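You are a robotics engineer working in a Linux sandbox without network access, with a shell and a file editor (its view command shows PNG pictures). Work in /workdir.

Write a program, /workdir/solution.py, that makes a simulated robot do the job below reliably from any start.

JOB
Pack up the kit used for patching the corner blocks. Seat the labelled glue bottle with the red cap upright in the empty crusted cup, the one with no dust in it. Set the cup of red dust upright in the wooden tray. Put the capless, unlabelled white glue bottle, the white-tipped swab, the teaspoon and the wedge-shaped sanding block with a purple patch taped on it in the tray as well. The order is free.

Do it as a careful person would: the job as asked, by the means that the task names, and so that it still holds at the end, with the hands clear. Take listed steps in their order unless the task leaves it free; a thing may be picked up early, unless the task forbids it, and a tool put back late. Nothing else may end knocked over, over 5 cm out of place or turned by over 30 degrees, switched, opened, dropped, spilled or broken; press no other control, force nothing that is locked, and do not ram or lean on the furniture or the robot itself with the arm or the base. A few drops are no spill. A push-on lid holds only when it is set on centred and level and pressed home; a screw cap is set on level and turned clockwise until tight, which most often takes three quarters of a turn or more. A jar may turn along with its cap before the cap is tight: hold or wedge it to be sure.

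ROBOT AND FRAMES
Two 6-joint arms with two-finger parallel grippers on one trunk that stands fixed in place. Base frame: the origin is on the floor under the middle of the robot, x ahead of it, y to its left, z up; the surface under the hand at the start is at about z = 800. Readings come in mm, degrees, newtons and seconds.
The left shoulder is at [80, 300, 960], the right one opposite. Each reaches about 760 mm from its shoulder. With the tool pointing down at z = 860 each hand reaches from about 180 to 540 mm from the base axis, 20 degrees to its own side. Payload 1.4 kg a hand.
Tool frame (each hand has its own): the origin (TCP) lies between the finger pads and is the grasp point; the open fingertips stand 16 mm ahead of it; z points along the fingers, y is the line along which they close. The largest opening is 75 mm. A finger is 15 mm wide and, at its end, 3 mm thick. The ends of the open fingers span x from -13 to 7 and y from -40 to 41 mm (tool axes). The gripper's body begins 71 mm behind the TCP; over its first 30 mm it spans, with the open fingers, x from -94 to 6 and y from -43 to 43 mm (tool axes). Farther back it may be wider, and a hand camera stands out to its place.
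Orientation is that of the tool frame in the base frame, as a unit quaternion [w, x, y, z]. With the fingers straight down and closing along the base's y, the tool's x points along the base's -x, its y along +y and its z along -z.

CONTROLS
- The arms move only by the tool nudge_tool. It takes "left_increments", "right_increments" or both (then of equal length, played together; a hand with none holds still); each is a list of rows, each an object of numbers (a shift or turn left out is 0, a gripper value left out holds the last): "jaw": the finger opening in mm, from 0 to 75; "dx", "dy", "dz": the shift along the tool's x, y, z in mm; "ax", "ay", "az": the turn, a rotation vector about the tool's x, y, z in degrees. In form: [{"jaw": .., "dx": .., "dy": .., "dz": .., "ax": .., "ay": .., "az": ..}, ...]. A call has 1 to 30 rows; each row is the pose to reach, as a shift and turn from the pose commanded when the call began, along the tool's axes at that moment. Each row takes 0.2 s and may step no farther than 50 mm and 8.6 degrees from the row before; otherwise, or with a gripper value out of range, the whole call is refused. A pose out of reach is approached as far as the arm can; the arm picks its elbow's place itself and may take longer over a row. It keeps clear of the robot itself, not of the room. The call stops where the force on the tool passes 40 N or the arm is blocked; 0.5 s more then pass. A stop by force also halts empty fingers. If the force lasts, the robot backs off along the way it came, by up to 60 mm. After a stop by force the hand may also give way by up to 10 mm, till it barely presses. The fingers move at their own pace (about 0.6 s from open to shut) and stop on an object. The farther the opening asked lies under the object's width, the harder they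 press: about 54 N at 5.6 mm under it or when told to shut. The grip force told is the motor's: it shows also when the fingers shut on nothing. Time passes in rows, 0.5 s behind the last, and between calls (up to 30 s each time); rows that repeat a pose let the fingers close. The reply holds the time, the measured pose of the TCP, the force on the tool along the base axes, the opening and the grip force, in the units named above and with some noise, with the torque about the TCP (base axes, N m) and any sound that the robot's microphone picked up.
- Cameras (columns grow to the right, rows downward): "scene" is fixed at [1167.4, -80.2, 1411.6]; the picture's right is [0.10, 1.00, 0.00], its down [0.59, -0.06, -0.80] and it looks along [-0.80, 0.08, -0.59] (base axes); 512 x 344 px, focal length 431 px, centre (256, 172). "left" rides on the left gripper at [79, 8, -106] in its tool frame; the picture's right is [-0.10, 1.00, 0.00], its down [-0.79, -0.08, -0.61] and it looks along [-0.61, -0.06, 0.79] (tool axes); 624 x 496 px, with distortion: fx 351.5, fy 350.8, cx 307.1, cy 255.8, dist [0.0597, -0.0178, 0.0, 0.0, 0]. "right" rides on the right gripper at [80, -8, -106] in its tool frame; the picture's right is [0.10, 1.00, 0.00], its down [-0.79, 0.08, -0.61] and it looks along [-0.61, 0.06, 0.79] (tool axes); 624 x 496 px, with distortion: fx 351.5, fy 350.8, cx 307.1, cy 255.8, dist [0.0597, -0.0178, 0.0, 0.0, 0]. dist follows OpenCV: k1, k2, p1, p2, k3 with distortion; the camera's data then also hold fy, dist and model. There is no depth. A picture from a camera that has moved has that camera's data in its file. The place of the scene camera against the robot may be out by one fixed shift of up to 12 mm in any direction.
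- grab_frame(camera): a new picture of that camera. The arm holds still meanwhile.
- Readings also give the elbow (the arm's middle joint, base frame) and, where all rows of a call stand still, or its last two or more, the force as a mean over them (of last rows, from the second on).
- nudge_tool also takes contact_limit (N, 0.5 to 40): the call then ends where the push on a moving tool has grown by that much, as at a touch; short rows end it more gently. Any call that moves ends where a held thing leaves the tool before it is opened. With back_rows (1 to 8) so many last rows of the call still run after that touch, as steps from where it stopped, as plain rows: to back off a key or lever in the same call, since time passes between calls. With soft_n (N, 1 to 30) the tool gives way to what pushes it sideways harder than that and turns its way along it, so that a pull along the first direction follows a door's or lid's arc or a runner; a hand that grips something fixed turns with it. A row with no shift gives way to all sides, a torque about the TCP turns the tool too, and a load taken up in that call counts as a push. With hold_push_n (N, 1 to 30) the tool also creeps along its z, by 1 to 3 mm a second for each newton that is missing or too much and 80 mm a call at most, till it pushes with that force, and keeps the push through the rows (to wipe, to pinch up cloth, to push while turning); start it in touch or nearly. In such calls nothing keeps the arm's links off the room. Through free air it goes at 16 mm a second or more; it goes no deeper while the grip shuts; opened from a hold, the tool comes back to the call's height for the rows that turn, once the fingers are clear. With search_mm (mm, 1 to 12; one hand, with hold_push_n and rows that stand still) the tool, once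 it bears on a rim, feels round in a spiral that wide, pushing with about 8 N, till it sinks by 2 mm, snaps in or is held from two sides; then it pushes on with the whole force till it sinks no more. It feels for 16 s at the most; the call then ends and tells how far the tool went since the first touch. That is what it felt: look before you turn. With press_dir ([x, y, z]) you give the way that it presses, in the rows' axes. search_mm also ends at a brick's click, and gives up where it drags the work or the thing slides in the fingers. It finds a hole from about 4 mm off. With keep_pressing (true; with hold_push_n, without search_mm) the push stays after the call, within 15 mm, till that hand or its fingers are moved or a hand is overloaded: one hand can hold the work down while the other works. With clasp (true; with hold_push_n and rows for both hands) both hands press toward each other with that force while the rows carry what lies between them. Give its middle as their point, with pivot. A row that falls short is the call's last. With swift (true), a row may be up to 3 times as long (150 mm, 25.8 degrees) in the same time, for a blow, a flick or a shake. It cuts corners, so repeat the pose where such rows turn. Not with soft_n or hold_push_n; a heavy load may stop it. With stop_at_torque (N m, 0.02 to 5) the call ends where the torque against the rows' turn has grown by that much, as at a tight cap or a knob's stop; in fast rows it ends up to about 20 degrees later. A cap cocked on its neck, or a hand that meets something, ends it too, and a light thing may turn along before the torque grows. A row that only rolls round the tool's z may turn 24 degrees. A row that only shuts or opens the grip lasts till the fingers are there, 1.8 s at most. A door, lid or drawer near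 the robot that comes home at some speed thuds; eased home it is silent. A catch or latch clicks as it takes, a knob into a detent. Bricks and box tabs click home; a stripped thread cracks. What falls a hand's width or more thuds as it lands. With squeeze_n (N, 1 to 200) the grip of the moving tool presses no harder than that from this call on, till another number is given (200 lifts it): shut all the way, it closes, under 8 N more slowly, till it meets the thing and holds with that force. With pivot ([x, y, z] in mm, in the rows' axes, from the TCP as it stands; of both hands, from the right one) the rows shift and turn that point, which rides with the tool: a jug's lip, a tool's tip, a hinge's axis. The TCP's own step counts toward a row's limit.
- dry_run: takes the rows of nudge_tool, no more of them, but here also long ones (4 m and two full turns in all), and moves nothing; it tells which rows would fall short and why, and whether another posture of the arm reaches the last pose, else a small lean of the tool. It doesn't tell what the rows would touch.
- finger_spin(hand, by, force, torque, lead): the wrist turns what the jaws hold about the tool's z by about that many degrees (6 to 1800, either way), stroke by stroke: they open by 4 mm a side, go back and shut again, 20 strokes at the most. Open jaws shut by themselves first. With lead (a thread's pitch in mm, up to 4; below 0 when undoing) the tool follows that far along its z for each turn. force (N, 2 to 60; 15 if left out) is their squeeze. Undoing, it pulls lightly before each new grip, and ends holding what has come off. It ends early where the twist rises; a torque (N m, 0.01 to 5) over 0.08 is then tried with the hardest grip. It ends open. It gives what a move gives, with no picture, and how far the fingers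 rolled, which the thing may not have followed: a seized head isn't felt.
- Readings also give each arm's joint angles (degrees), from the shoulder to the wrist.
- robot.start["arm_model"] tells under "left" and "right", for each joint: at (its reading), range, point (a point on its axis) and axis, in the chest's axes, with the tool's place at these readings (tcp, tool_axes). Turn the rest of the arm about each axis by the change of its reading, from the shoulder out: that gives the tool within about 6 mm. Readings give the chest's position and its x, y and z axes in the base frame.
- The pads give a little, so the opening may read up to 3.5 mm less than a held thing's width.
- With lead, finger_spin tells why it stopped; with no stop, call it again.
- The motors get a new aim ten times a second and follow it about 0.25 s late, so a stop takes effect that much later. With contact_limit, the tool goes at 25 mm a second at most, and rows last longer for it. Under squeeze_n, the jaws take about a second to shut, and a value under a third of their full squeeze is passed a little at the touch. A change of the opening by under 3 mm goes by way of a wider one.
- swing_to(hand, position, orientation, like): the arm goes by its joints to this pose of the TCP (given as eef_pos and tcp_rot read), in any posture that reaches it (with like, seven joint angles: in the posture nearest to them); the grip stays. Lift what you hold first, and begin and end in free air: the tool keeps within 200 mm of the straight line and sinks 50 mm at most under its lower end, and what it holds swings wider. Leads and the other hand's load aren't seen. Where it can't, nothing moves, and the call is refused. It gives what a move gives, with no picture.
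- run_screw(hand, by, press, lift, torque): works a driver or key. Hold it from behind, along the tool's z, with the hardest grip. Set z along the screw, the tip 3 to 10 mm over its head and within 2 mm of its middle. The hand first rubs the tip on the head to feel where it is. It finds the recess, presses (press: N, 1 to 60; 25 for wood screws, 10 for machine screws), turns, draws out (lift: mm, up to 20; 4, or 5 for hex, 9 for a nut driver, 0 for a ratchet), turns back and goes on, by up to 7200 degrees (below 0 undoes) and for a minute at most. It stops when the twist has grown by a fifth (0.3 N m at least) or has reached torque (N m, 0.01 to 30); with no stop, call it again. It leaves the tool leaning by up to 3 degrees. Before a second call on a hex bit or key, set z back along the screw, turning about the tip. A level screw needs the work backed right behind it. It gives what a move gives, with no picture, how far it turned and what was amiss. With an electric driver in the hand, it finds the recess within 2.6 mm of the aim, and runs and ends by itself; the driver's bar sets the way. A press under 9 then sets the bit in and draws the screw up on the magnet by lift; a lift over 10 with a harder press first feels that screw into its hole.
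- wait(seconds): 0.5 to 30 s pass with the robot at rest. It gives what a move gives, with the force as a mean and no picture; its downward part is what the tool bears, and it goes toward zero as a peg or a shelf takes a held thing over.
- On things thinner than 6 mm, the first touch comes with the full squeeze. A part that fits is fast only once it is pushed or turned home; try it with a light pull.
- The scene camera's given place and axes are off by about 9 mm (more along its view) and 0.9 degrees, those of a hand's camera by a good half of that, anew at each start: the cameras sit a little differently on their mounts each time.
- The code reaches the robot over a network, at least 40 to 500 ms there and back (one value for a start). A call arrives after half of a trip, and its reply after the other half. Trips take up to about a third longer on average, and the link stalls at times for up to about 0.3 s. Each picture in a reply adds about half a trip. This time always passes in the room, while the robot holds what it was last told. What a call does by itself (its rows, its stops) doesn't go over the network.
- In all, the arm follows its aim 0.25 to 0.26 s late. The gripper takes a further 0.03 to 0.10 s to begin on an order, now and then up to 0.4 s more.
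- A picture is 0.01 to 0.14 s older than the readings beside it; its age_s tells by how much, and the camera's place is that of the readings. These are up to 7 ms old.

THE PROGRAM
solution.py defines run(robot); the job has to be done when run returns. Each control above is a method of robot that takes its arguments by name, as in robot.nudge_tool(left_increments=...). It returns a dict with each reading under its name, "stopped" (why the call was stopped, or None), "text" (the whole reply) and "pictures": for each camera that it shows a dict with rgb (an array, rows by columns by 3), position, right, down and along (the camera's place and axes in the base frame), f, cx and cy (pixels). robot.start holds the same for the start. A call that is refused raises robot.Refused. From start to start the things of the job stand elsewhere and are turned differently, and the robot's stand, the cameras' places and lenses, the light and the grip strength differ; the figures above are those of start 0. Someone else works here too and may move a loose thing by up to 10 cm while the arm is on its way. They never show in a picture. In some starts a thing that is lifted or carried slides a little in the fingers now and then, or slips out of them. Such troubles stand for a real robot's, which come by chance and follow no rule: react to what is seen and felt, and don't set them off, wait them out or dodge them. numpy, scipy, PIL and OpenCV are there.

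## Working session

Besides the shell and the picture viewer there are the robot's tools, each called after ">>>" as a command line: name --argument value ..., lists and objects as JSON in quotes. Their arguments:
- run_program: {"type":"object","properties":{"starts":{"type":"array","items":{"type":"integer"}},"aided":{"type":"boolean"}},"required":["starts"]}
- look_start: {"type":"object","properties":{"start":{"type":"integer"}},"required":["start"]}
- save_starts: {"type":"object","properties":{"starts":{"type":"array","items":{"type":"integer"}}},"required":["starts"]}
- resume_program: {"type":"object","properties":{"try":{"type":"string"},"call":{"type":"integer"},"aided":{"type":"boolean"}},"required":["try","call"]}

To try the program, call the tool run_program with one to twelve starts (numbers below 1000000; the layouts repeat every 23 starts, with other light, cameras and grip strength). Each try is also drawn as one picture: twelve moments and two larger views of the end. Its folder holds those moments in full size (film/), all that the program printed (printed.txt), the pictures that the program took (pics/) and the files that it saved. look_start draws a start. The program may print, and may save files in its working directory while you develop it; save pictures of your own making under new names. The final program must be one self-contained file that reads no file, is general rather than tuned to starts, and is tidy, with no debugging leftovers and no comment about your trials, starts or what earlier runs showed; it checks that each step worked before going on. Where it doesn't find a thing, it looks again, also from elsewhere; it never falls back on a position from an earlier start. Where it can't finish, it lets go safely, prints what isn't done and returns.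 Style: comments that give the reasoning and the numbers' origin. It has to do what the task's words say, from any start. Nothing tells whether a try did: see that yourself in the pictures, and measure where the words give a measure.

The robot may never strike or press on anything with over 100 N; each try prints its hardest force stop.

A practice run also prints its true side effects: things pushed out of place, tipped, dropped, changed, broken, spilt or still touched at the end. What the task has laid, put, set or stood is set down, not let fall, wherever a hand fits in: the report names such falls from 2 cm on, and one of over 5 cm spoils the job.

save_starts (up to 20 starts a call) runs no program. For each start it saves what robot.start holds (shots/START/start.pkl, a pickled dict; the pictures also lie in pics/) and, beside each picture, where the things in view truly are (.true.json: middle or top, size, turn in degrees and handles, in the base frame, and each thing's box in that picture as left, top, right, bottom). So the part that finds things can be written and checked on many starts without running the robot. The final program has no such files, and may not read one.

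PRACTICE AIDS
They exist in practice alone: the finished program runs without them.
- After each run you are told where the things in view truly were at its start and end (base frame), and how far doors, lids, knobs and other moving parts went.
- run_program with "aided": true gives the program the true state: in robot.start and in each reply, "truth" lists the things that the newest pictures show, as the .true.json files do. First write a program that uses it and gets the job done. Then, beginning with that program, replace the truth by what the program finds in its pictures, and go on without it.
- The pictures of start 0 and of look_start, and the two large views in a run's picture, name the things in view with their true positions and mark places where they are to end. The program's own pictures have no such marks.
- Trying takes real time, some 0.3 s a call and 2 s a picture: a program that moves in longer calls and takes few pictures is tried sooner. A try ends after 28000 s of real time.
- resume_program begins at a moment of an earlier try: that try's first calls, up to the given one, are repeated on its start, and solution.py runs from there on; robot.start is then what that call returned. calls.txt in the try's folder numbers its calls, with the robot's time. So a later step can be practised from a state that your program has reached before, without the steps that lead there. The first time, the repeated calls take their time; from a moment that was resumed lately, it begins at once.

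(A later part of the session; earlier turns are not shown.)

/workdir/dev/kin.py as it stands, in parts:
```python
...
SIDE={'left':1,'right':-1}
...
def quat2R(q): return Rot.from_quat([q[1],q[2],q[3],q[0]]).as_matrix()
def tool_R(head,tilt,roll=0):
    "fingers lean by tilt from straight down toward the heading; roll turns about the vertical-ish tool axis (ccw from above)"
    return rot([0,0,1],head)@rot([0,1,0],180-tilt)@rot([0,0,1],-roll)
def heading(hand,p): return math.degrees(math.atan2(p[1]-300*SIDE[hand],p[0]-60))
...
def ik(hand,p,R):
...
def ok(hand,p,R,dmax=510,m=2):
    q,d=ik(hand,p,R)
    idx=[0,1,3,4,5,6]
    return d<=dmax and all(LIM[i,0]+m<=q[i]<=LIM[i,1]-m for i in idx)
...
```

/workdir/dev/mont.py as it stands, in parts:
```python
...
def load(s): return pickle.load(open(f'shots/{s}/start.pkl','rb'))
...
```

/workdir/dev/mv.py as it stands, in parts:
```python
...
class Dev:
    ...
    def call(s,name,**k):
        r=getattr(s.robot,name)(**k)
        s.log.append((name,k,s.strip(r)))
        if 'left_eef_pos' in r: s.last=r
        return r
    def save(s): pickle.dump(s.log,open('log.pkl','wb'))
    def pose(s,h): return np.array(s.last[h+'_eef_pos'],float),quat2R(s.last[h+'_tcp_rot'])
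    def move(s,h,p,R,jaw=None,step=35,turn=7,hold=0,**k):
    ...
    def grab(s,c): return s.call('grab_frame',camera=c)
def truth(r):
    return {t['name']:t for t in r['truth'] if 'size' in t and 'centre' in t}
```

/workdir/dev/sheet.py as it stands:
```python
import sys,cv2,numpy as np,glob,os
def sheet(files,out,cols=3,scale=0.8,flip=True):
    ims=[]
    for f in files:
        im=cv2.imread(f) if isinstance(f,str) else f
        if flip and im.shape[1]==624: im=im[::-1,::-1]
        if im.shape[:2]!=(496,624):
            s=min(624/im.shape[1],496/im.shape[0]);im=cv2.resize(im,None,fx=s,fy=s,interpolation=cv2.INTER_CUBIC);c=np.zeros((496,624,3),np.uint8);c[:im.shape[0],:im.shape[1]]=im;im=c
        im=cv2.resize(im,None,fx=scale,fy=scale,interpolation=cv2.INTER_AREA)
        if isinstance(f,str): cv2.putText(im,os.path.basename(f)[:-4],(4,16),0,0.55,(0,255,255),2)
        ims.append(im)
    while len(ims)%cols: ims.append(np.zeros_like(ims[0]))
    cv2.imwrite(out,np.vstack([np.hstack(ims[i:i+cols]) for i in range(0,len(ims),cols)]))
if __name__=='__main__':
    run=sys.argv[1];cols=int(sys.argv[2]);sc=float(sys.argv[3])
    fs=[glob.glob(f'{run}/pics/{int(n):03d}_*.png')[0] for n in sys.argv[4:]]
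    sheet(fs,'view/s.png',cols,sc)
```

View /workdir/view/s.png

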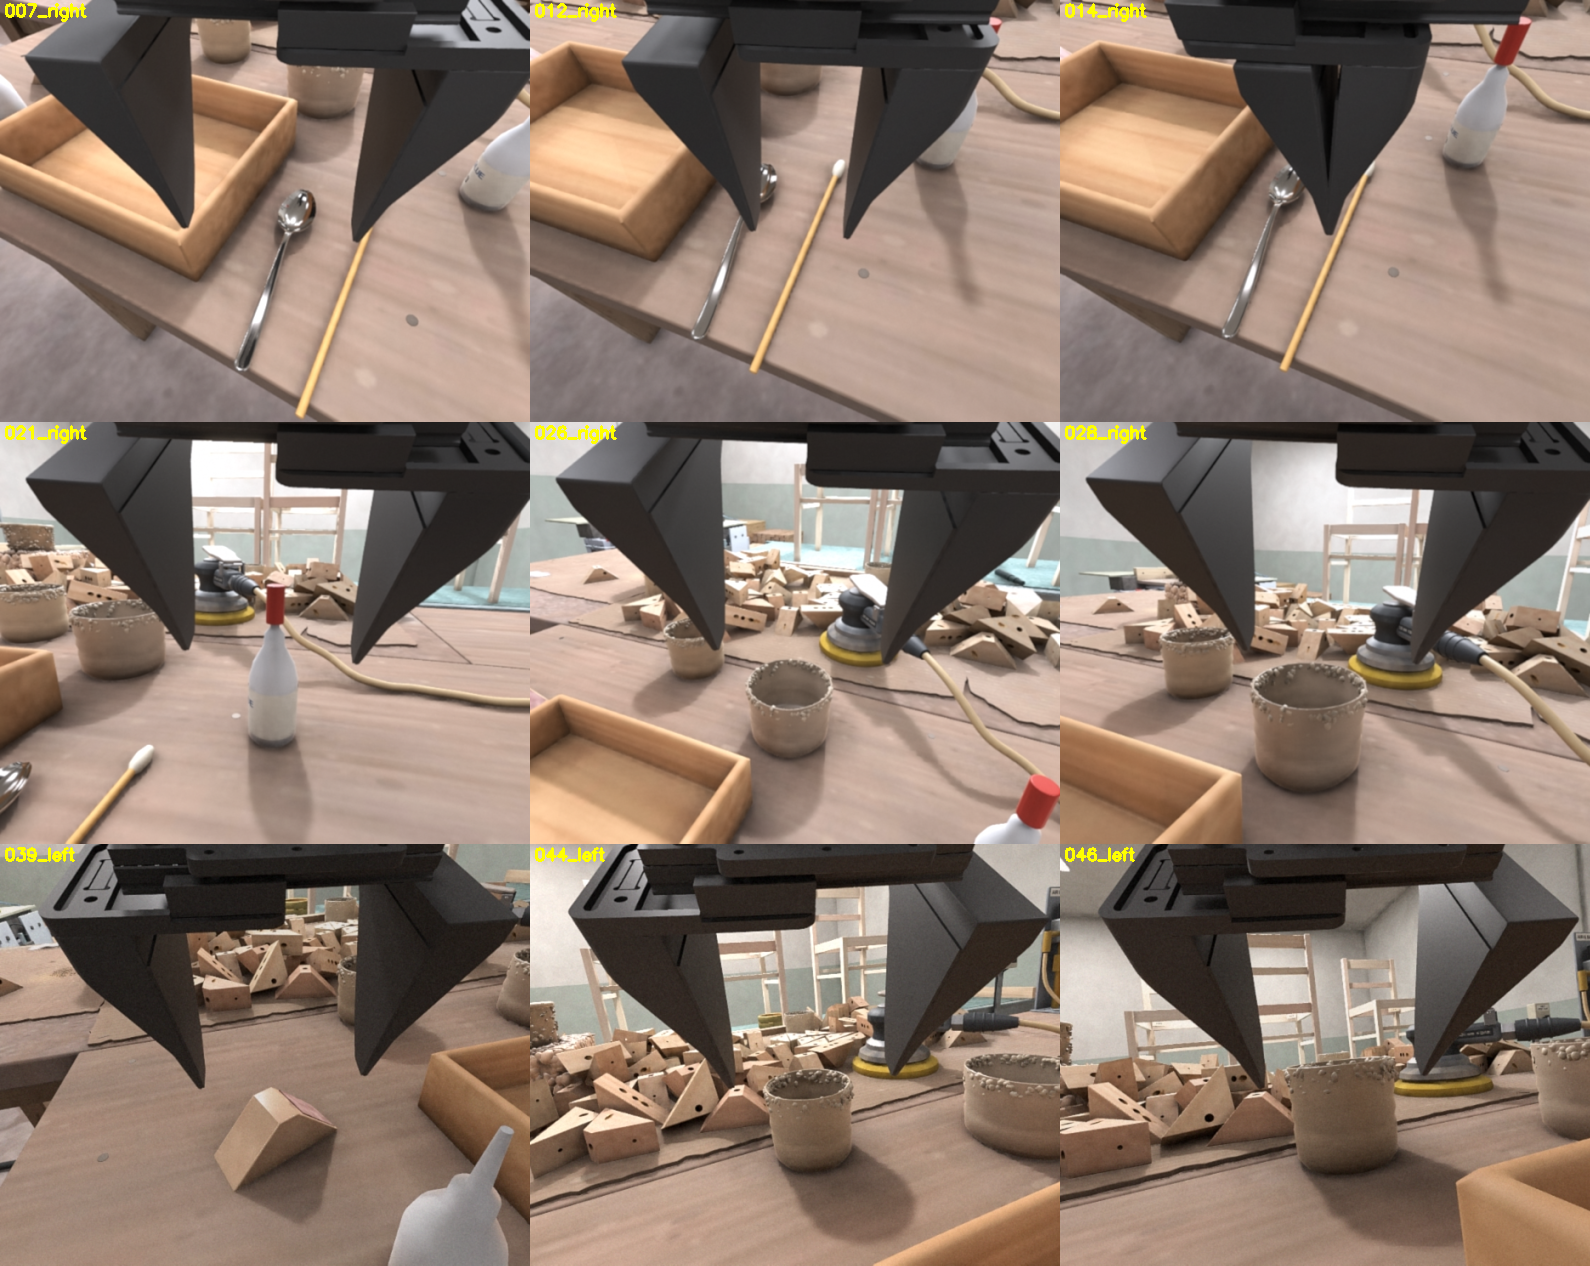

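```bash
cd /workdir; cat > solution.py <<'E'
import sys; sys.path.insert(0,'/workdir/dev')
from mv import *
def run(robot):
    d=Dev(robot)
    for h in SIDE:
        d.cmd[h]=(np.array([400,300*SIDE[h],890.]),tool_R(0,0))
    def jerr(h):
        q=np.array(d.last[h+'_joint angles']);qc=ik(h,*d.cmd[h])[0]
        print('     jerr',(q-qc)[[0,1,3,4,5,6]].round(2))
    for h in SIDE: jerr(h)
    h='right'
    d.move(h,[400,-300,950],tool_R(0,10));jerr(h)
    p=np.array([480,-400,900.]);R=tool_R(-12,15)
    d.move(h,p,R);jerr(h)
    for t in (1,3,10):
        r=d.call('wait',seconds=t);print('wait',d.pose(h)[0]-p,r[h+'_force']);jerr(h)
    for dz in (-3,-6,-9,-6,-3,0,3,6,9,12):
        d.move(h,p+[0,0,dz],R);jerr(h)
    for dy in (2,4,6,4,2,0,-2):
        d.move(h,p+[0,dy,12],R);jerr(h)
    for dx in (3,6,9,6,3,0,-3):
        d.move(h,p+[dx,-2,12],R);jerr(h)
    print('touch table')
    R=tool_R(-12,0);d.move(h,[480,-400,850],R,jaw=20);jerr(h)
    r=d.move(h,[480,-400,790],R,step=5,contact_limit=8);print(r['text'][:400]);jerr(h)
    d.grab(h)
    r=d.call('nudge_tool',right_increments=[{'dz':0}]);print(d.pose(h)[0],r[h+'_force'])
    for i in range(4):
        r=d.call('nudge_tool',right_increments=[{'dz':4}]);print(d.pose(h)[0],r[h+'_force'],r['stopped'])
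    d.grab(h)
    r=d.call('nudge_tool',right_increments=[{'dz':-30},{'dz':-60},{'dz':-90}]);print(d.pose(h)[0],r[h+'_force'],r['stopped'])
    d.cmd[h]=d.pose(h)
    print('camera on table')
    R=tool_R(-12,75);d.move(h,[640,-420,930],R,jaw=75);d.move(h,[640,-420,900],R)
    r=d.move(h,[640,-420,820],R,step=5,contact_limit=12);print(r['text'][:300]);r=d.grab(h);print(r['pictures'][h]['position']);d.grab('scene')
    d.cmd[h]=d.pose(h)
    d.move(h,[600,-420,1000],tool_R(-12,60))
    print('mutual views')
    d.move('left',[400,300,1000],tool_R(0,20))
    for tilt,roll in ((30,0),(30,70),(30,-70),(70,0)):
        pr=np.array([420,-60,1000.]);R=tool_R(heading(h,pr),tilt,roll);print(ok(h,pr,R))
        d.move(h,pr,R)
        pl=np.array([400,130,1080.]);Rl=tool_R(-80,45);print(ok('left',pl,Rl),ik('left',pl,Rl))
        d.move('left',pl,Rl)
        d.grab('left');d.grab('scene')
    d.save()
E
```

```text
(no output)
```

>>> run_program --starts '[10]' --aided true

```text
start 10: the program ran to its end; ended at 79 s after 62 calls; force stops 0; side effects: none; picture: runs/005_start10/film.png
truly, at the start (base frame, mm): labelled thin-glue bottle middle [539.0, -261.0, 852.0], turned -109.0 degrees; taped sanding block middle [489.0, 276.0, 818.0], turned -133.0 degrees; wooden tray top [420.0, 20.0, 808.0], turned -92.0 degrees; red dust cup middle [576.0, 53.0, 832.0], turned 13.0 degrees; bare thin-glue bottle middle [486.0, 181.0, 852.0], turned -30.0 degrees; teaspoon middle [381.0, -353.0, 807.0], turned 37.0 degrees; glue swab middle [369.0, -148.0, 803.0], turned 26.0 degrees; nozzle cap middle [539.0, -261.0, 895.0], turned -109.0 degrees; wooden tray middle [420.0, 20.0, 825.0], turned -90.0 degrees; bottle cup middle [590.0, -80.0, 831.0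], turned -90.0 degrees; corner block middle [738.0, 256.0, 819.0], turned -142.0 degrees; corner block middle [735.0, 137.0, 822.0], turned 75.0 degrees; sander hose middle [698.0, -581.0, 821.0]; sander lever middle [777.0, -126.0, 909.0], turned to -0.0 degrees (shut 0.0, open 9.0); air sander middle [759.0, -140.0, 861.0], turned -142.0 degrees; corner block middle [779.0, 99.0, 826.0], turned -48.0 degrees
truly, at the end (base frame, mm): labelled thin-glue bottle middle [539.0, -261.0, 852.0], turned -109.0 degrees; bottle cup top [590.0, -82.0, 803.0], turned -90.0 degrees; taped sanding block middle [489.0, 276.0, 818.0], turned -133.0 degrees; wooden tray top [420.0, 20.0, 808.0], turned -92.0 degrees; red dust cup middle [576.0, 53.0, 832.0], turned 13.0 degrees; bare thin-glue bottle middle [486.0, 181.0, 852.0], turned -30.0 degrees; teaspoon middle [381.0, -353.0, 807.0], turned 37.0 degrees; glue swab middle [369.0, -148.0, 803.0], turned 26.0 degrees; wooden tray middle [420.0, 20.0, 825.0], turned -90.0 degrees; bottle cup middle [590.0, -80.0, 831.0], turned -90.0 degrees; nozzle cap middle [539.0, -261.0, 895.0], turned -109.0 degrees; sander lever middle [777.0, -126.0, 909.0], turned to -0.0 degrees (shut 0.0, open 9.0); air sander middle [759.0, -140.0, 861.0], turned -142.0 degrees; corner block middle [735.0, 137.0, 822.0], turned 75.0 degrees; sander pad middle [797.0, -110.0, 811.0], turned to 0.0 degrees (shut 0.0, open 360.0); corner block middle [779.0, 99.0, 826.0], turned -48.0 degrees
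truly, parts that move: sander lever turns from 0 (shut) to 9 (open) degrees: -0 at the start, -0 to -0 on the way, -0 at the end; sander pad turns from 0 (shut) to 360 (open) degrees: 0 at the start, 0 to 0 on the way, 0 at the end
 F [0.4, -1.5, 1.7] open 74.9 0.1 None []
right t 51.2 cmd [ 640 -420  900] err [ 2.5 -1.4 17.3] [-0.4 -1.2  0.3] F [0.3, -0.3, 2.3] open 74.9 0.1 None []
right t 54.6 cmd [ 640 -420  820] err [ 4.6 -2.8 51. ] [-0.7 -2.2  0.4] F [0.2, 0.3, 0.5] open 74.9 0.2 stopped in row 14 (right hand): the force on the tool changed by as much as was asked; the commanded pose now lies on the row's line, as far along as the tool got []
clock: 54.6
left_eef_pos: [396.9, 301.3, 885.4]
left_tcp_rot: [0.0, -0.001, 1.0, -0.003]
left_force: [0.8, -0.1, -0.5]
left_ft_torque: [0.04, -0.01, 0.0]
left_opening: 74.9
left_grip_force: 0.1
left_joint angles: [-0.4, 26.7, 0.0, 93.2, 60.1, 89.7, -0.3]
left_elbow: [199.2, 301.0, 1196.0]
right_eef_
[ 523.2 -405.7  816.9]
right t 56.4 cmd [ 600 -420 1000] err [ -1.3   1.6 -11. ] [ 0.2  1.3 -0. ] F [-6.1, 0.6, -2.3] open 74.9 0.0 None []
mutual views
left t 57.8 cmd [ 400  300 1000] err [-3.8  1.8 -9.1] [-0.2  1.1  0.1] F [5.4, -0.2, 1.4] open 74.9 0.1 None []
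True
right t 61.0 cmd [ 420.  -60. 1000.] err [-0.1 -1.7  1. ] [ 0.1 -0.2 -0.2] F [-8.0, -3.7, -3.7] open 74.9 0.0 None []
True (array([ 14.60826085,  10.32684666,   0.        ,  75.59900422,
        71.46672396,  49.99274739, -57.06789387]), 442.91838567009466)
left t 64.0 cmd [ 400.  130. 1080.] err [-2.9  4.6 -4. ] [-0.1 -0.2  1. ] F [-5.6, 1.3, -4.7] open 74.9 0.0 None []
True
right t 67.2 cmd [ 420.  -60. 1000.] err [ 1.5  0.2 -3.2] [ 0.   1.  -0.5] F [4.6, 3.1, 2.0] open 74.9 0.1 None []
True (array([ 14.60826085,  10.32684666,   0.        ,  75.59900422,
        71.46672396,  49.99274739, -57.06789387]), 442.91838567009466)
left t 68.0 cmd [ 400.  130. 1080.] err [-3.   4.1 -3.8] [-0.2 -0.2  0.8] F [-2.4, 0.1, -1.9] open 74.9 0.0 None []
True
right t 73.2 cmd [ 420.  -60. 1000.] err [ 0.4  1.5 -4. ] [-0.6  0.5  0.4] F [4.8, 2.4, 1.6] open 74.9 0.0 None []
True (array([ 14.60826085,  10.32684666,   0.        ,  75.59900422,
        71.46672396,  49.99274739, -57.06789387]), 442.91838567009466)
left t 74.0 cmd [ 400.  130. 1080.] err [-2.7  4.  -3.7] [-0.2 -0.2  0.8] F [-2.3, 0.3, -1.7] open 74.9 0.1 None []
True
right t 77.4 cmd [ 420.  -60. 1000.] err [ 2.   1.4 -2.1] [-0.1  0.7 -0.7] F [3.7, 2.2, -1.6] open 74.9 0.0 None []
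True (array([ 14.60826085,  10.32684666,   0.        ,  75.59900422,
        71.46672396,  49.99274739, -57.06789387]), 442.91838567009466)
left t 78.2 cmd [ 400.  130. 1080.] err [-2.7  3.8 -3.6] [-0.2 -0.3  0.6] F [-2.1, -0.1, -1.2] open 74.9 0.0 None []
```

```bash
cd /workdir; head -108 runs/005_start10/printed.txt | grep -v '^left_\|^clock' | sed 's/open 74.9 0.. None \[\]//; s/^right t [0-9.]* //' | paste -sd' ' | sed 's/cmd /\n/g; s/  */ /g' | cut -c1-330; ls runs/005_start10/pics | grep png | paste -sd' '
```

```text
 jerr [-0.3 -0.39 1.65 -1.27 -0.3 -0.3 ] jerr [ 0.3 -0.29 1.75 -1.47 0.4 -0.2 ] 
[ 400 -300 950] err [-0.9 0.2 -7.9] [-0.4 0.1 0.3] F [7.8, 0.5, 0.9] jerr [ 0.2 0.08 1.76 -1.64 0.3 -0.2 ] 
[ 480. -400. 900.] err [-5.9 3. -3. ] [-0.6 0.2 0.7] F [-3.7, 1.4, -0.6] jerr [ 0.49 -1.34 2.79 -1.35 0.46 -0.35] wait [-5.9 2.8 -2.9] [-3.2, 1.5, -0.1] jerr [ 0.39 -1.34 2.79 -1.35 0.56 -0.35] wait [-5.7 2.7 -2.8] [-3.5, 1.0, -0.1] jerr [ 0.39 -1.34 2.79 -1.45 0.56 -0.35] wait [-5.4 2.5 -2.8] [-4.1, 0.7, -0.5] jerr [ 0.39 -1.34
[ 480. -400. 897.] err [-3.8 1.8 -1.3] [-0.6 -0.2 0.7] F [-2.7, 0.3, 0.5] jerr [ 0.39 -1.15 2.17 -1.33 0.56 -0.35] 
[ 480. -400. 894.] err [-1.1 1.4 1.1] [-0.8 -0.6 0.7] F [-1.7, 0.3, 2.6] jerr [ 0.39 -1.17 1.67 -1.4 0.56 -0.35] 
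[ 480. -400. 891.] err [-1.7 1.7 0.6] [-0.8 -0.5 0.7] F [-5.4, 1.5, 0.4] jerr [ 0.39 -1.2 1.78 -1.28 0.56 -0.35] 
[ 480. -400. 894.] err [-2.2 1.3 -2.2] [-0.8 -0.5 0.6] F [-2.4, 0.6, -0.4] jerr [ 0.39 -1.07 2.27 -1.8 0.46 -0.45] 
[ 480. -400. 897.] err [-3.7 1.7 -5.3] [-0.6 -0.2 0.7] F [-3.6, 0.6, -1.1] jerr [ 0.39 -0.95 2.67 -2.03 0.56 -0.45] 
[ 480. -400. 900.] err [-4. 1.8 -6.1] [-0.6 0.1 0.7] F [-7.6, 2.2, -1.8] jerr [ 0.39 -0.84 2.69 -1.95 0.46 -0.45] 
[ 480. -400. 903.] err [-2.6 1.5 -5.5] [-0.6 -0.1 0.7] F [-4.3, 1.2, -1.9] jerr [ 0.39 -0.73 2.41 -1.98 0.56 -0.45] 
[ 480. -400. 906.] err [-3.2 1.6 -5.9] [-0.6 0.2 0.7] F [-4.2, 0.8, -2.3] jerr [ 0.39 -0.64 2.34 -1.71 0.56 -0.45] 
[ 480. -400. 909.] err [-3.3 1.5 -7.4] [-0.6 0.2 0.7] F [-2.8, 0.1, -1.0] jerr [ 0.39 -0.55 2.49 -1.95 0.56 -0.45] 
[ 480. -400. 912.] err [-4.3 2.1 -9.3] [-0.5 0.5 0.7] F [-2.3, 0.5, -1.0] jerr [ 0.39 -0.46 2.75 -1.99 0.56 -0.45] 
[ 480. -398. 912.] err [-3.9 1.1 -9.3] [-0.4 0.5 0.8] F [-3.9, 0.7, -1.8] jerr [ 0.24 -0.35 2.57 -1.92 0.49 -0.7 ] 
[ 480. -396. 912.] err [-3.9 -0.2 -9.2] [-0.5 0.4 0.8] F [-1.1, -0.1, -1.2] jerr [ 0.08 -0.24 2.4 -1.86 0.43 -0.85] 
[ 480. -394. 912.] err [-3.4 -0.7 -9. ] [-0.6 0.4 0.7] F [0.1, -0.7, -1.0] jerr [ 0.02 -0.14 2.34 -1.8 0.36 -0.9 ] 
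[ 480. -396. 912.] err [-3.7 0.6 -9.1] [-0.6 0.4 0.7] F [-0.7, -0.4, -1.5] jerr [ 0.18 -0.24 2.4 -1.86 0.43 -0.65] 
[ 480. -398. 912.] err [-3.6 1.2 -8.6] [-0.5 0.4 0.6] F [-2.0, 0.3, -2.4] jerr [ 0.24 -0.35 2.47 -1.82 0.49 -0.4 ] 
[ 480. -400. 912.] err [-3.1 2.8 -7.9] [-0.6 0.3 0.6] F [-2.6, 1.1, -1.7] jerr [ 0.49 -0.46 2.45 -1.89 0.56 -0.25] 
[ 480. -402. 912.] err [-3.3 3.2 -7.7] [-0.6 0.3 0.6] F [-2.2, 1.6, -2.0] jerr [ 0.55 -0.58 2.62 -1.95 0.63 -0.1 ] 
[ 483. -402. 912.] err [-3. 2.2 -3.1] [-0.7 -0.4 0.6] F [-4.4, 1.3, -0.6] jerr [ 0.46 -1.18 2.73 -1.95 0.6 -0.29] 
[ 486. -402. 912.] err [-3.5 1.8 -2. ] [-0.8 -0.5 0.6] F [-6.9, 1.8, -1.6] jerr [ 0.37 -1.39 2.76 -1.97 0.58 -0.28] 
[ 489. -402. 912.] err [-3.2 1.5 -2. ] [-0.8 -0.5 0.6] F [-7.6, 1.8, -1.3] jerr [ 0.38 -1.52 2.81 -1.99 0.56 -0.37] 
[ 486. -402. 912.] err [-0.2 1.3 -2.4] [-0.8 -0.5 0.6] F [3.9, 0.2, 0.7] jerr [ 0.37 -0.69 1.66 -1.57 0.58 -0.38] 
[ 483. -402. 912.] err [-2.4 2.2 -7.9] [-0.5 0.5 0.6] F [4.0, -1.2, 0.6] jerr [ 0.46 0.02 1.83 -1.35 0.6 -0.29] 
[ 480. -402. 912.] err [-2.1 2.5 -9.5] [-0.4 0.8 0.6] F [6.5, -0.8, 0.8] jerr [ 0.45 0.32 1.62 -1.25 0.63 -0.2 ] 
[ 477. -402. 912.] err [-1.7 1.9 -8.4] [-0.4 0.7 0.6] F [5.9, -1.0, 1.2] jerr [ 0.45 0.32 1.43 -1.16 0.65 -0.21] touch table 
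[ 480 -400 850] err [-2.6 0.3 -2.5] [-0.3 -0.5 0.5] F [-9.4, 1.6, -1.3] open 19.8 0.0 None [] jerr [ 0.06 -1.36 3.04 -2.18 0.2 -0.44] 
[ 480 -400 790] err [ 0.1 -0.3 26.6] [-0.3 -0.7 0.5] F [0.2, -0.5, -0.5] open 19.8 0.0 stopped in row 11 (right hand): the force on the tool changed by as much as was asked; the commanded pose now lies on the row's line, as far along as the tool got [] right_eef_pos: [480.1, -400.3, 816.6] right_tcp_rot: [0.006, 0.1, 0.995, -0.0
[ 640 -420 930] err [ 1.6 -1.2 16.4] [-0.4 -1. 0.3] F [0.4, -1.5, 1.7] 
[ 640 -420 900] err [ 2.5 -1.4 17.3] [-0.4 -1.2 0.3] F [0.3, -0.3, 2.3] 
[ 640 -420 820] err [ 4.6 -2.8 51. ] [-0.7 -2.2 0.4] F [0.2, 0.3, 0.5] open 74.9 0.2 stopped in row 14 (right hand): the force on the tool changed by as much as was asked; the commanded pose now lies on the row's line, as far along as the tool got [] right_eef_ [ 523.2 -405.7 816.9] 
[ 600 -420 1000] err [ -1.3 1.6 -11. ] [ 0.2 1.3 -0. ] F [-6.1, 0.6, -2.3] mutual views left t 57.8 
[ 400 300 1000] err [-3.8 1.8 -9.1] [-0.2 1.1 0.1] F [5.4, -0.2, 1.4] True 
[ 420. -60. 1000.] err [-0.1 -1.7 1. ] [ 0.1 -0.2 -0.2] F [-8.0, -3.7, -3.7] True (array([ 14.60826085, 10.32684666, 0. , 75.59900422, 71.46672396, 49.99274739, -57.06789387]), 442.91838567009466) left t 64.0 
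[ 400. 130. 1080.] err [-2.9 4.6 -4. ] [-0.1 -0.2 1. ] F [-5.6, 1.3, -4.7] True 
[ 420. -60. 1000.] err [ 1.5 0.2 -3.2] [ 0. 1. -0.5] F [4.6, 3.1, 2.0] 
000_left.png 000_right.png 000_scene.png 038_right.png 044_right.png 051_right.png 052_scene.png 058_left.png 059_scene.png 062_left.png 063_scene.png 067_left.png 068_scene.png 071_left.png 072_scene.png
```

```bash
cd /workdir; grep -n '^\[4[78]' runs/005_start10/printed.txt; python3 dev/sheet.py runs/005_start10 3 0.85 52 58 62 67 71 68
```

```text
(no output)
```

View /workdir/view/s.png

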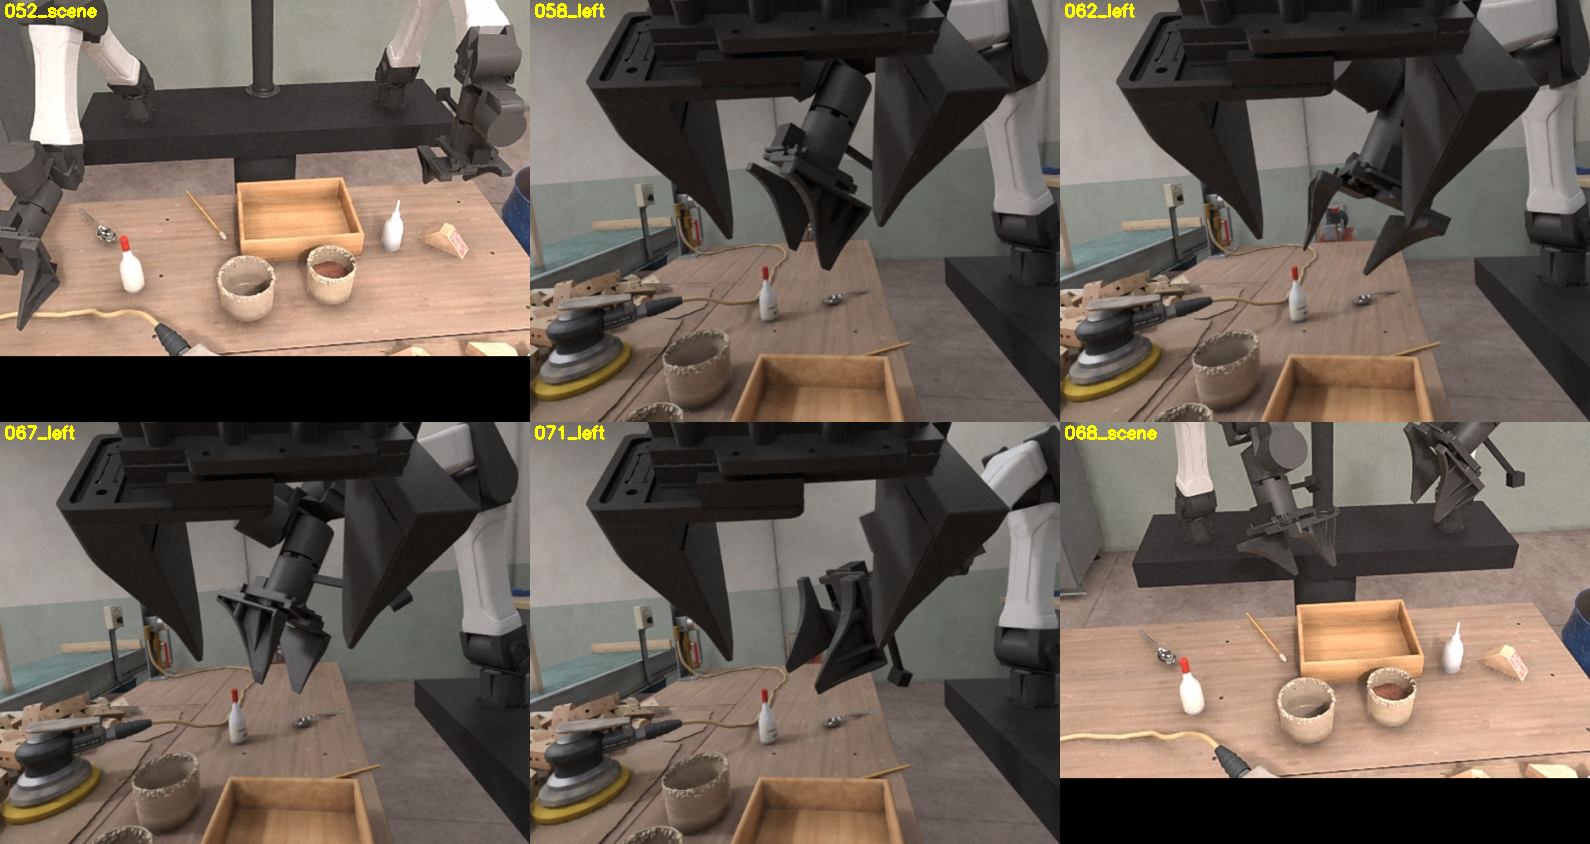

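```bash
cd /workdir; cat > dev/io_.py <<'E'
import pickle,glob,json,cv2,numpy as np
from kin import *
def load_run(run):
    "list of (picture dict with rgb, last reading, camera name, file)"
    log=pickle.load(open(f'{run}/log.pkl','rb'));fs=sorted(glob.glob(f'{run}/pics/*.png'));fs=[f for f in fs if '/000_' not in f]
    out=[];last=log[0][2];i=0
    for name,k,r in log[1:]:
        if 'left_eef_pos' in r: last=r
        for c,p in r.get('pictures',{}).items():
            p=dict(p);p['rgb']=cv2.imread(fs[i])[:,:,::-1].copy();assert c in fs[i];out.append((p,last,c,fs[i],r.get('truth')));i+=1
    return log,out
def project(p,P):
    R=np.array([p['right'],p['down'],p['along']]);X=(np.asarray(P)-p['position'])@R.T
    x=X[...,:2]/X[...,2:];k=p.get('dist',[0]*5);r2=(x*x).sum(-1,keepdims=True)
    x=x*(1+k[0]*r2+k[1]*r2*r2)
    return x*[p['f'],p.get('fy',p['f'])]+[p['cx'],p['cy']]
E
cat > /tmp/a.py <<'E'
import sys; sys.path.insert(0,'dev')
from io_ import *
log,pics=load_run('runs/005_start10')
for n,k,r in log[36:44]:
    if 'right_eef_pos' in r: print(n,r['right_eef_pos'],r['right_force'],r['stopped'])
ims=[]
for tag,plane in (('058','y'),('071','y'),('062','x'),('067','x')):
    p,last,c,f,_=[x for x in pics if f'/{tag}_' in x[3]][0]
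    t=np.array(last['right_eef_pos']);R=quat2R(last['right_tcp_rot'])
    cam=R.T@(p['position']-t);print(tag,cam)
    a,z=np.meshgrid(np.arange(-130,130,.5),np.arange(-200,40,.5))
    if plane=='y': L=np.stack([a,0*a+(38 if tag=='058' else 0)*np.sign(cam[1]),z],-1)
    else: L=np.stack([0*a-(20),a,z],-1)
    uv=project(p,L@R.T+t).astype(np.float32)
    im=cv2.remap((255*(p['rgb'][:,:,::-1]/255.)**0.55).astype(np.uint8),uv[...,0],uv[...,1],cv2.INTER_CUBIC)
    for v in range(-120,130,20):
        cv2.line(im,((v+130)*2,0),((v+130)*2,480),(0,255,255) if v else (0,0,255),1);cv2.putText(im,str(v),((v+130)*2-12,475),0,.35,(255,0,0),1)
    for v in range(-200,40,20):
        cv2.line(im,(0,(v+200)*2),(520,(v+200)*2),(0,255,255) if v else (0,0,255),1);cv2.putText(im,str(v),(0,(v+200)*2-2),0,.35,(255,0,0),1)
    ims.append(im)
cv2.imwrite('view/s.png',np.vstack([np.hstack(ims[:2]),np.hstack(ims[2:])]))
E
python3 /tmp/a.py
```

```text
nudge_tool [481.8, -401.0, 815.7] [3.8, -0.3, 5.8] None
nudge_tool [481.9, -400.8, 815.5] [4.9, -1.4, 7.5] None
nudge_tool [478.9, -400.0, 882.4] [-2.8, 0.6, -1.8] None
nudge_tool [641.6, -421.2, 946.4] [0.4, -1.5, 1.7] None
nudge_tool [642.5, -421.4, 917.3] [0.3, -0.3, 2.3] None
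nudge_tool [644.6, -422.8, 871.0] [0.2, 0.3, 0.5] stopped in row 14 (right hand): the force on the tool changed by as much as was asked; the commanded pose now lies on the row's line, as far along as the tool got
058 [-174.40055554  291.50532797   -5.86770727]
071 [-138.7755353   292.37095323   98.40790878]
062 [-333.91473976  -60.48227281  -12.06156068]
067 [210.21181399 265.03054917 -14.33008259]
```

View /workdir/view/s.png

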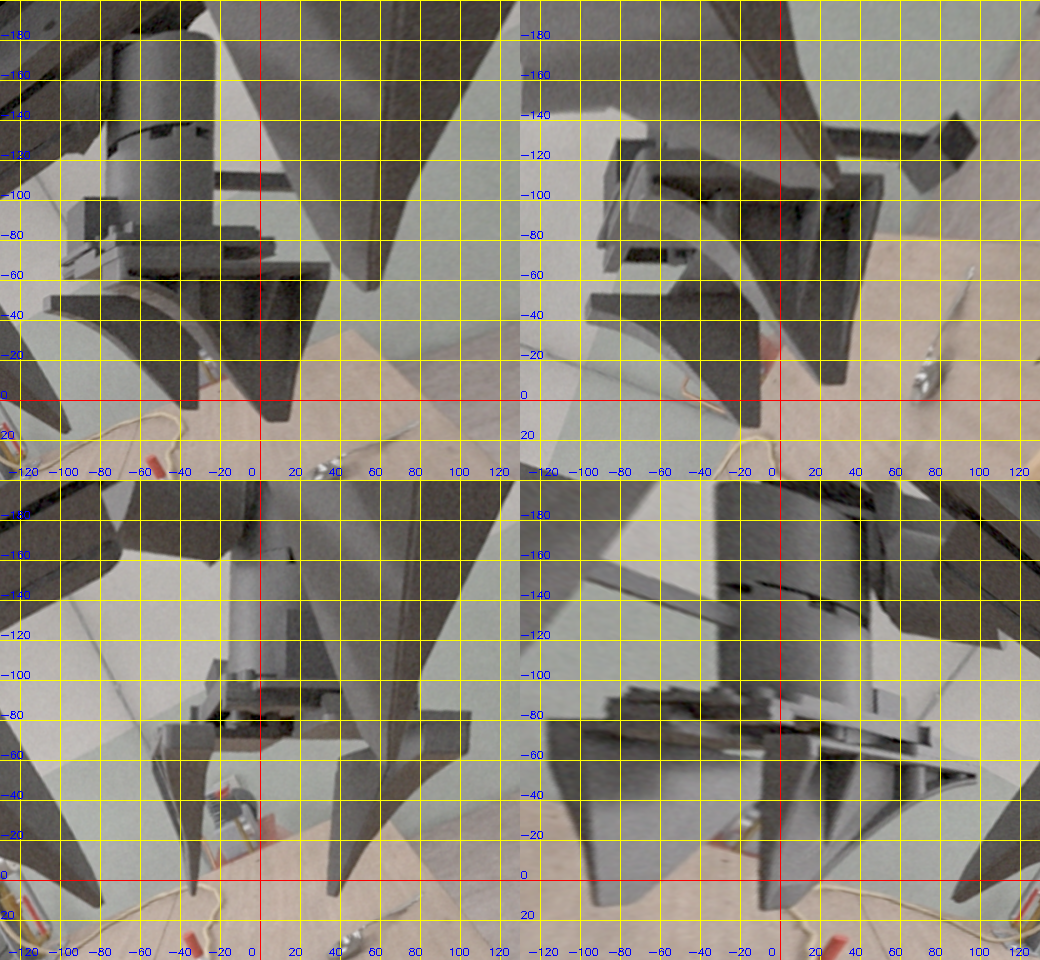

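```bash
cd /workdir; cat > solution.py <<'E'
import sys; sys.path.insert(0,'/workdir/dev')
from mv import *
def run(robot):
    d=Dev(robot)
    for h in SIDE:
        d.cmd[h]=d.pose(h)
        p,R=d.cmd[h];d.move(h,p+[0,0,70],R)
        d.move(h,[300,430*SIDE[h],1020],tool_R(28*SIDE[h],20))
    T=truth(robot.start);T.update(truth(d.grab('scene')))
    def look(h,name,back,z,tilt,roll=0,jaw=75):
        if name not in T: return
        c=np.array(T[name]['centre']);hd=heading(h,c);R=tool_R(hd,tilt,roll)
        u=np.array([math.cos(math.radians(hd+roll)),math.sin(math.radians(hd+roll)),0])
        p=c-u*back;p[2]=z
        while not ok(h,p,R,505,4) and tilt<60: tilt+=3;R=tool_R(hd,tilt,roll)
        if not ok(h,p,R,505,4): return
        d.move(h,p,R,jaw=jaw);d.grab(h)
    h='right'
    look(h,'teaspoon',40,990,5);look(h,'teaspoon',20,940,0,40);look(h,'glue swab',20,940,0,-40);look(h,'glue swab',20,990,10,jaw=0)
    look(h,'labelled thin-glue bottle',90,960,15);look(h,'labelled thin-glue bottle',50,940,40);look(h,'labelled thin-glue bottle',20,935,45)
    look(h,'bottle cup',120,970,25);look(h,'bottle cup',50,950,40);look(h,'wooden tray',60,1000,15);look(h,'wooden tray',30,950,15,45)
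    d.move(h,[400,-200,1000],tool_R(15,25));d.move(h,[300,430*SIDE[h],1020],tool_R(28*SIDE[h],20))
    h='left'
    look(h,'bare thin-glue bottle',90,990,5);look(h,'bare thin-glue bottle',40,940,15);look(h,'taped sanding block',80,970,15);look(h,'taped sanding block',30,940,5,50)
    look(h,'taped sanding block',30,940,5,-50)
    look(h,'red dust cup',150,990,25);look(h,'red dust cup',60,950,35);look(h,'wooden tray',60,1000,15);look(h,'wooden tray',30,950,15,-45)
    d.grab('scene');d.save()
E
```

```text
(no output)
```

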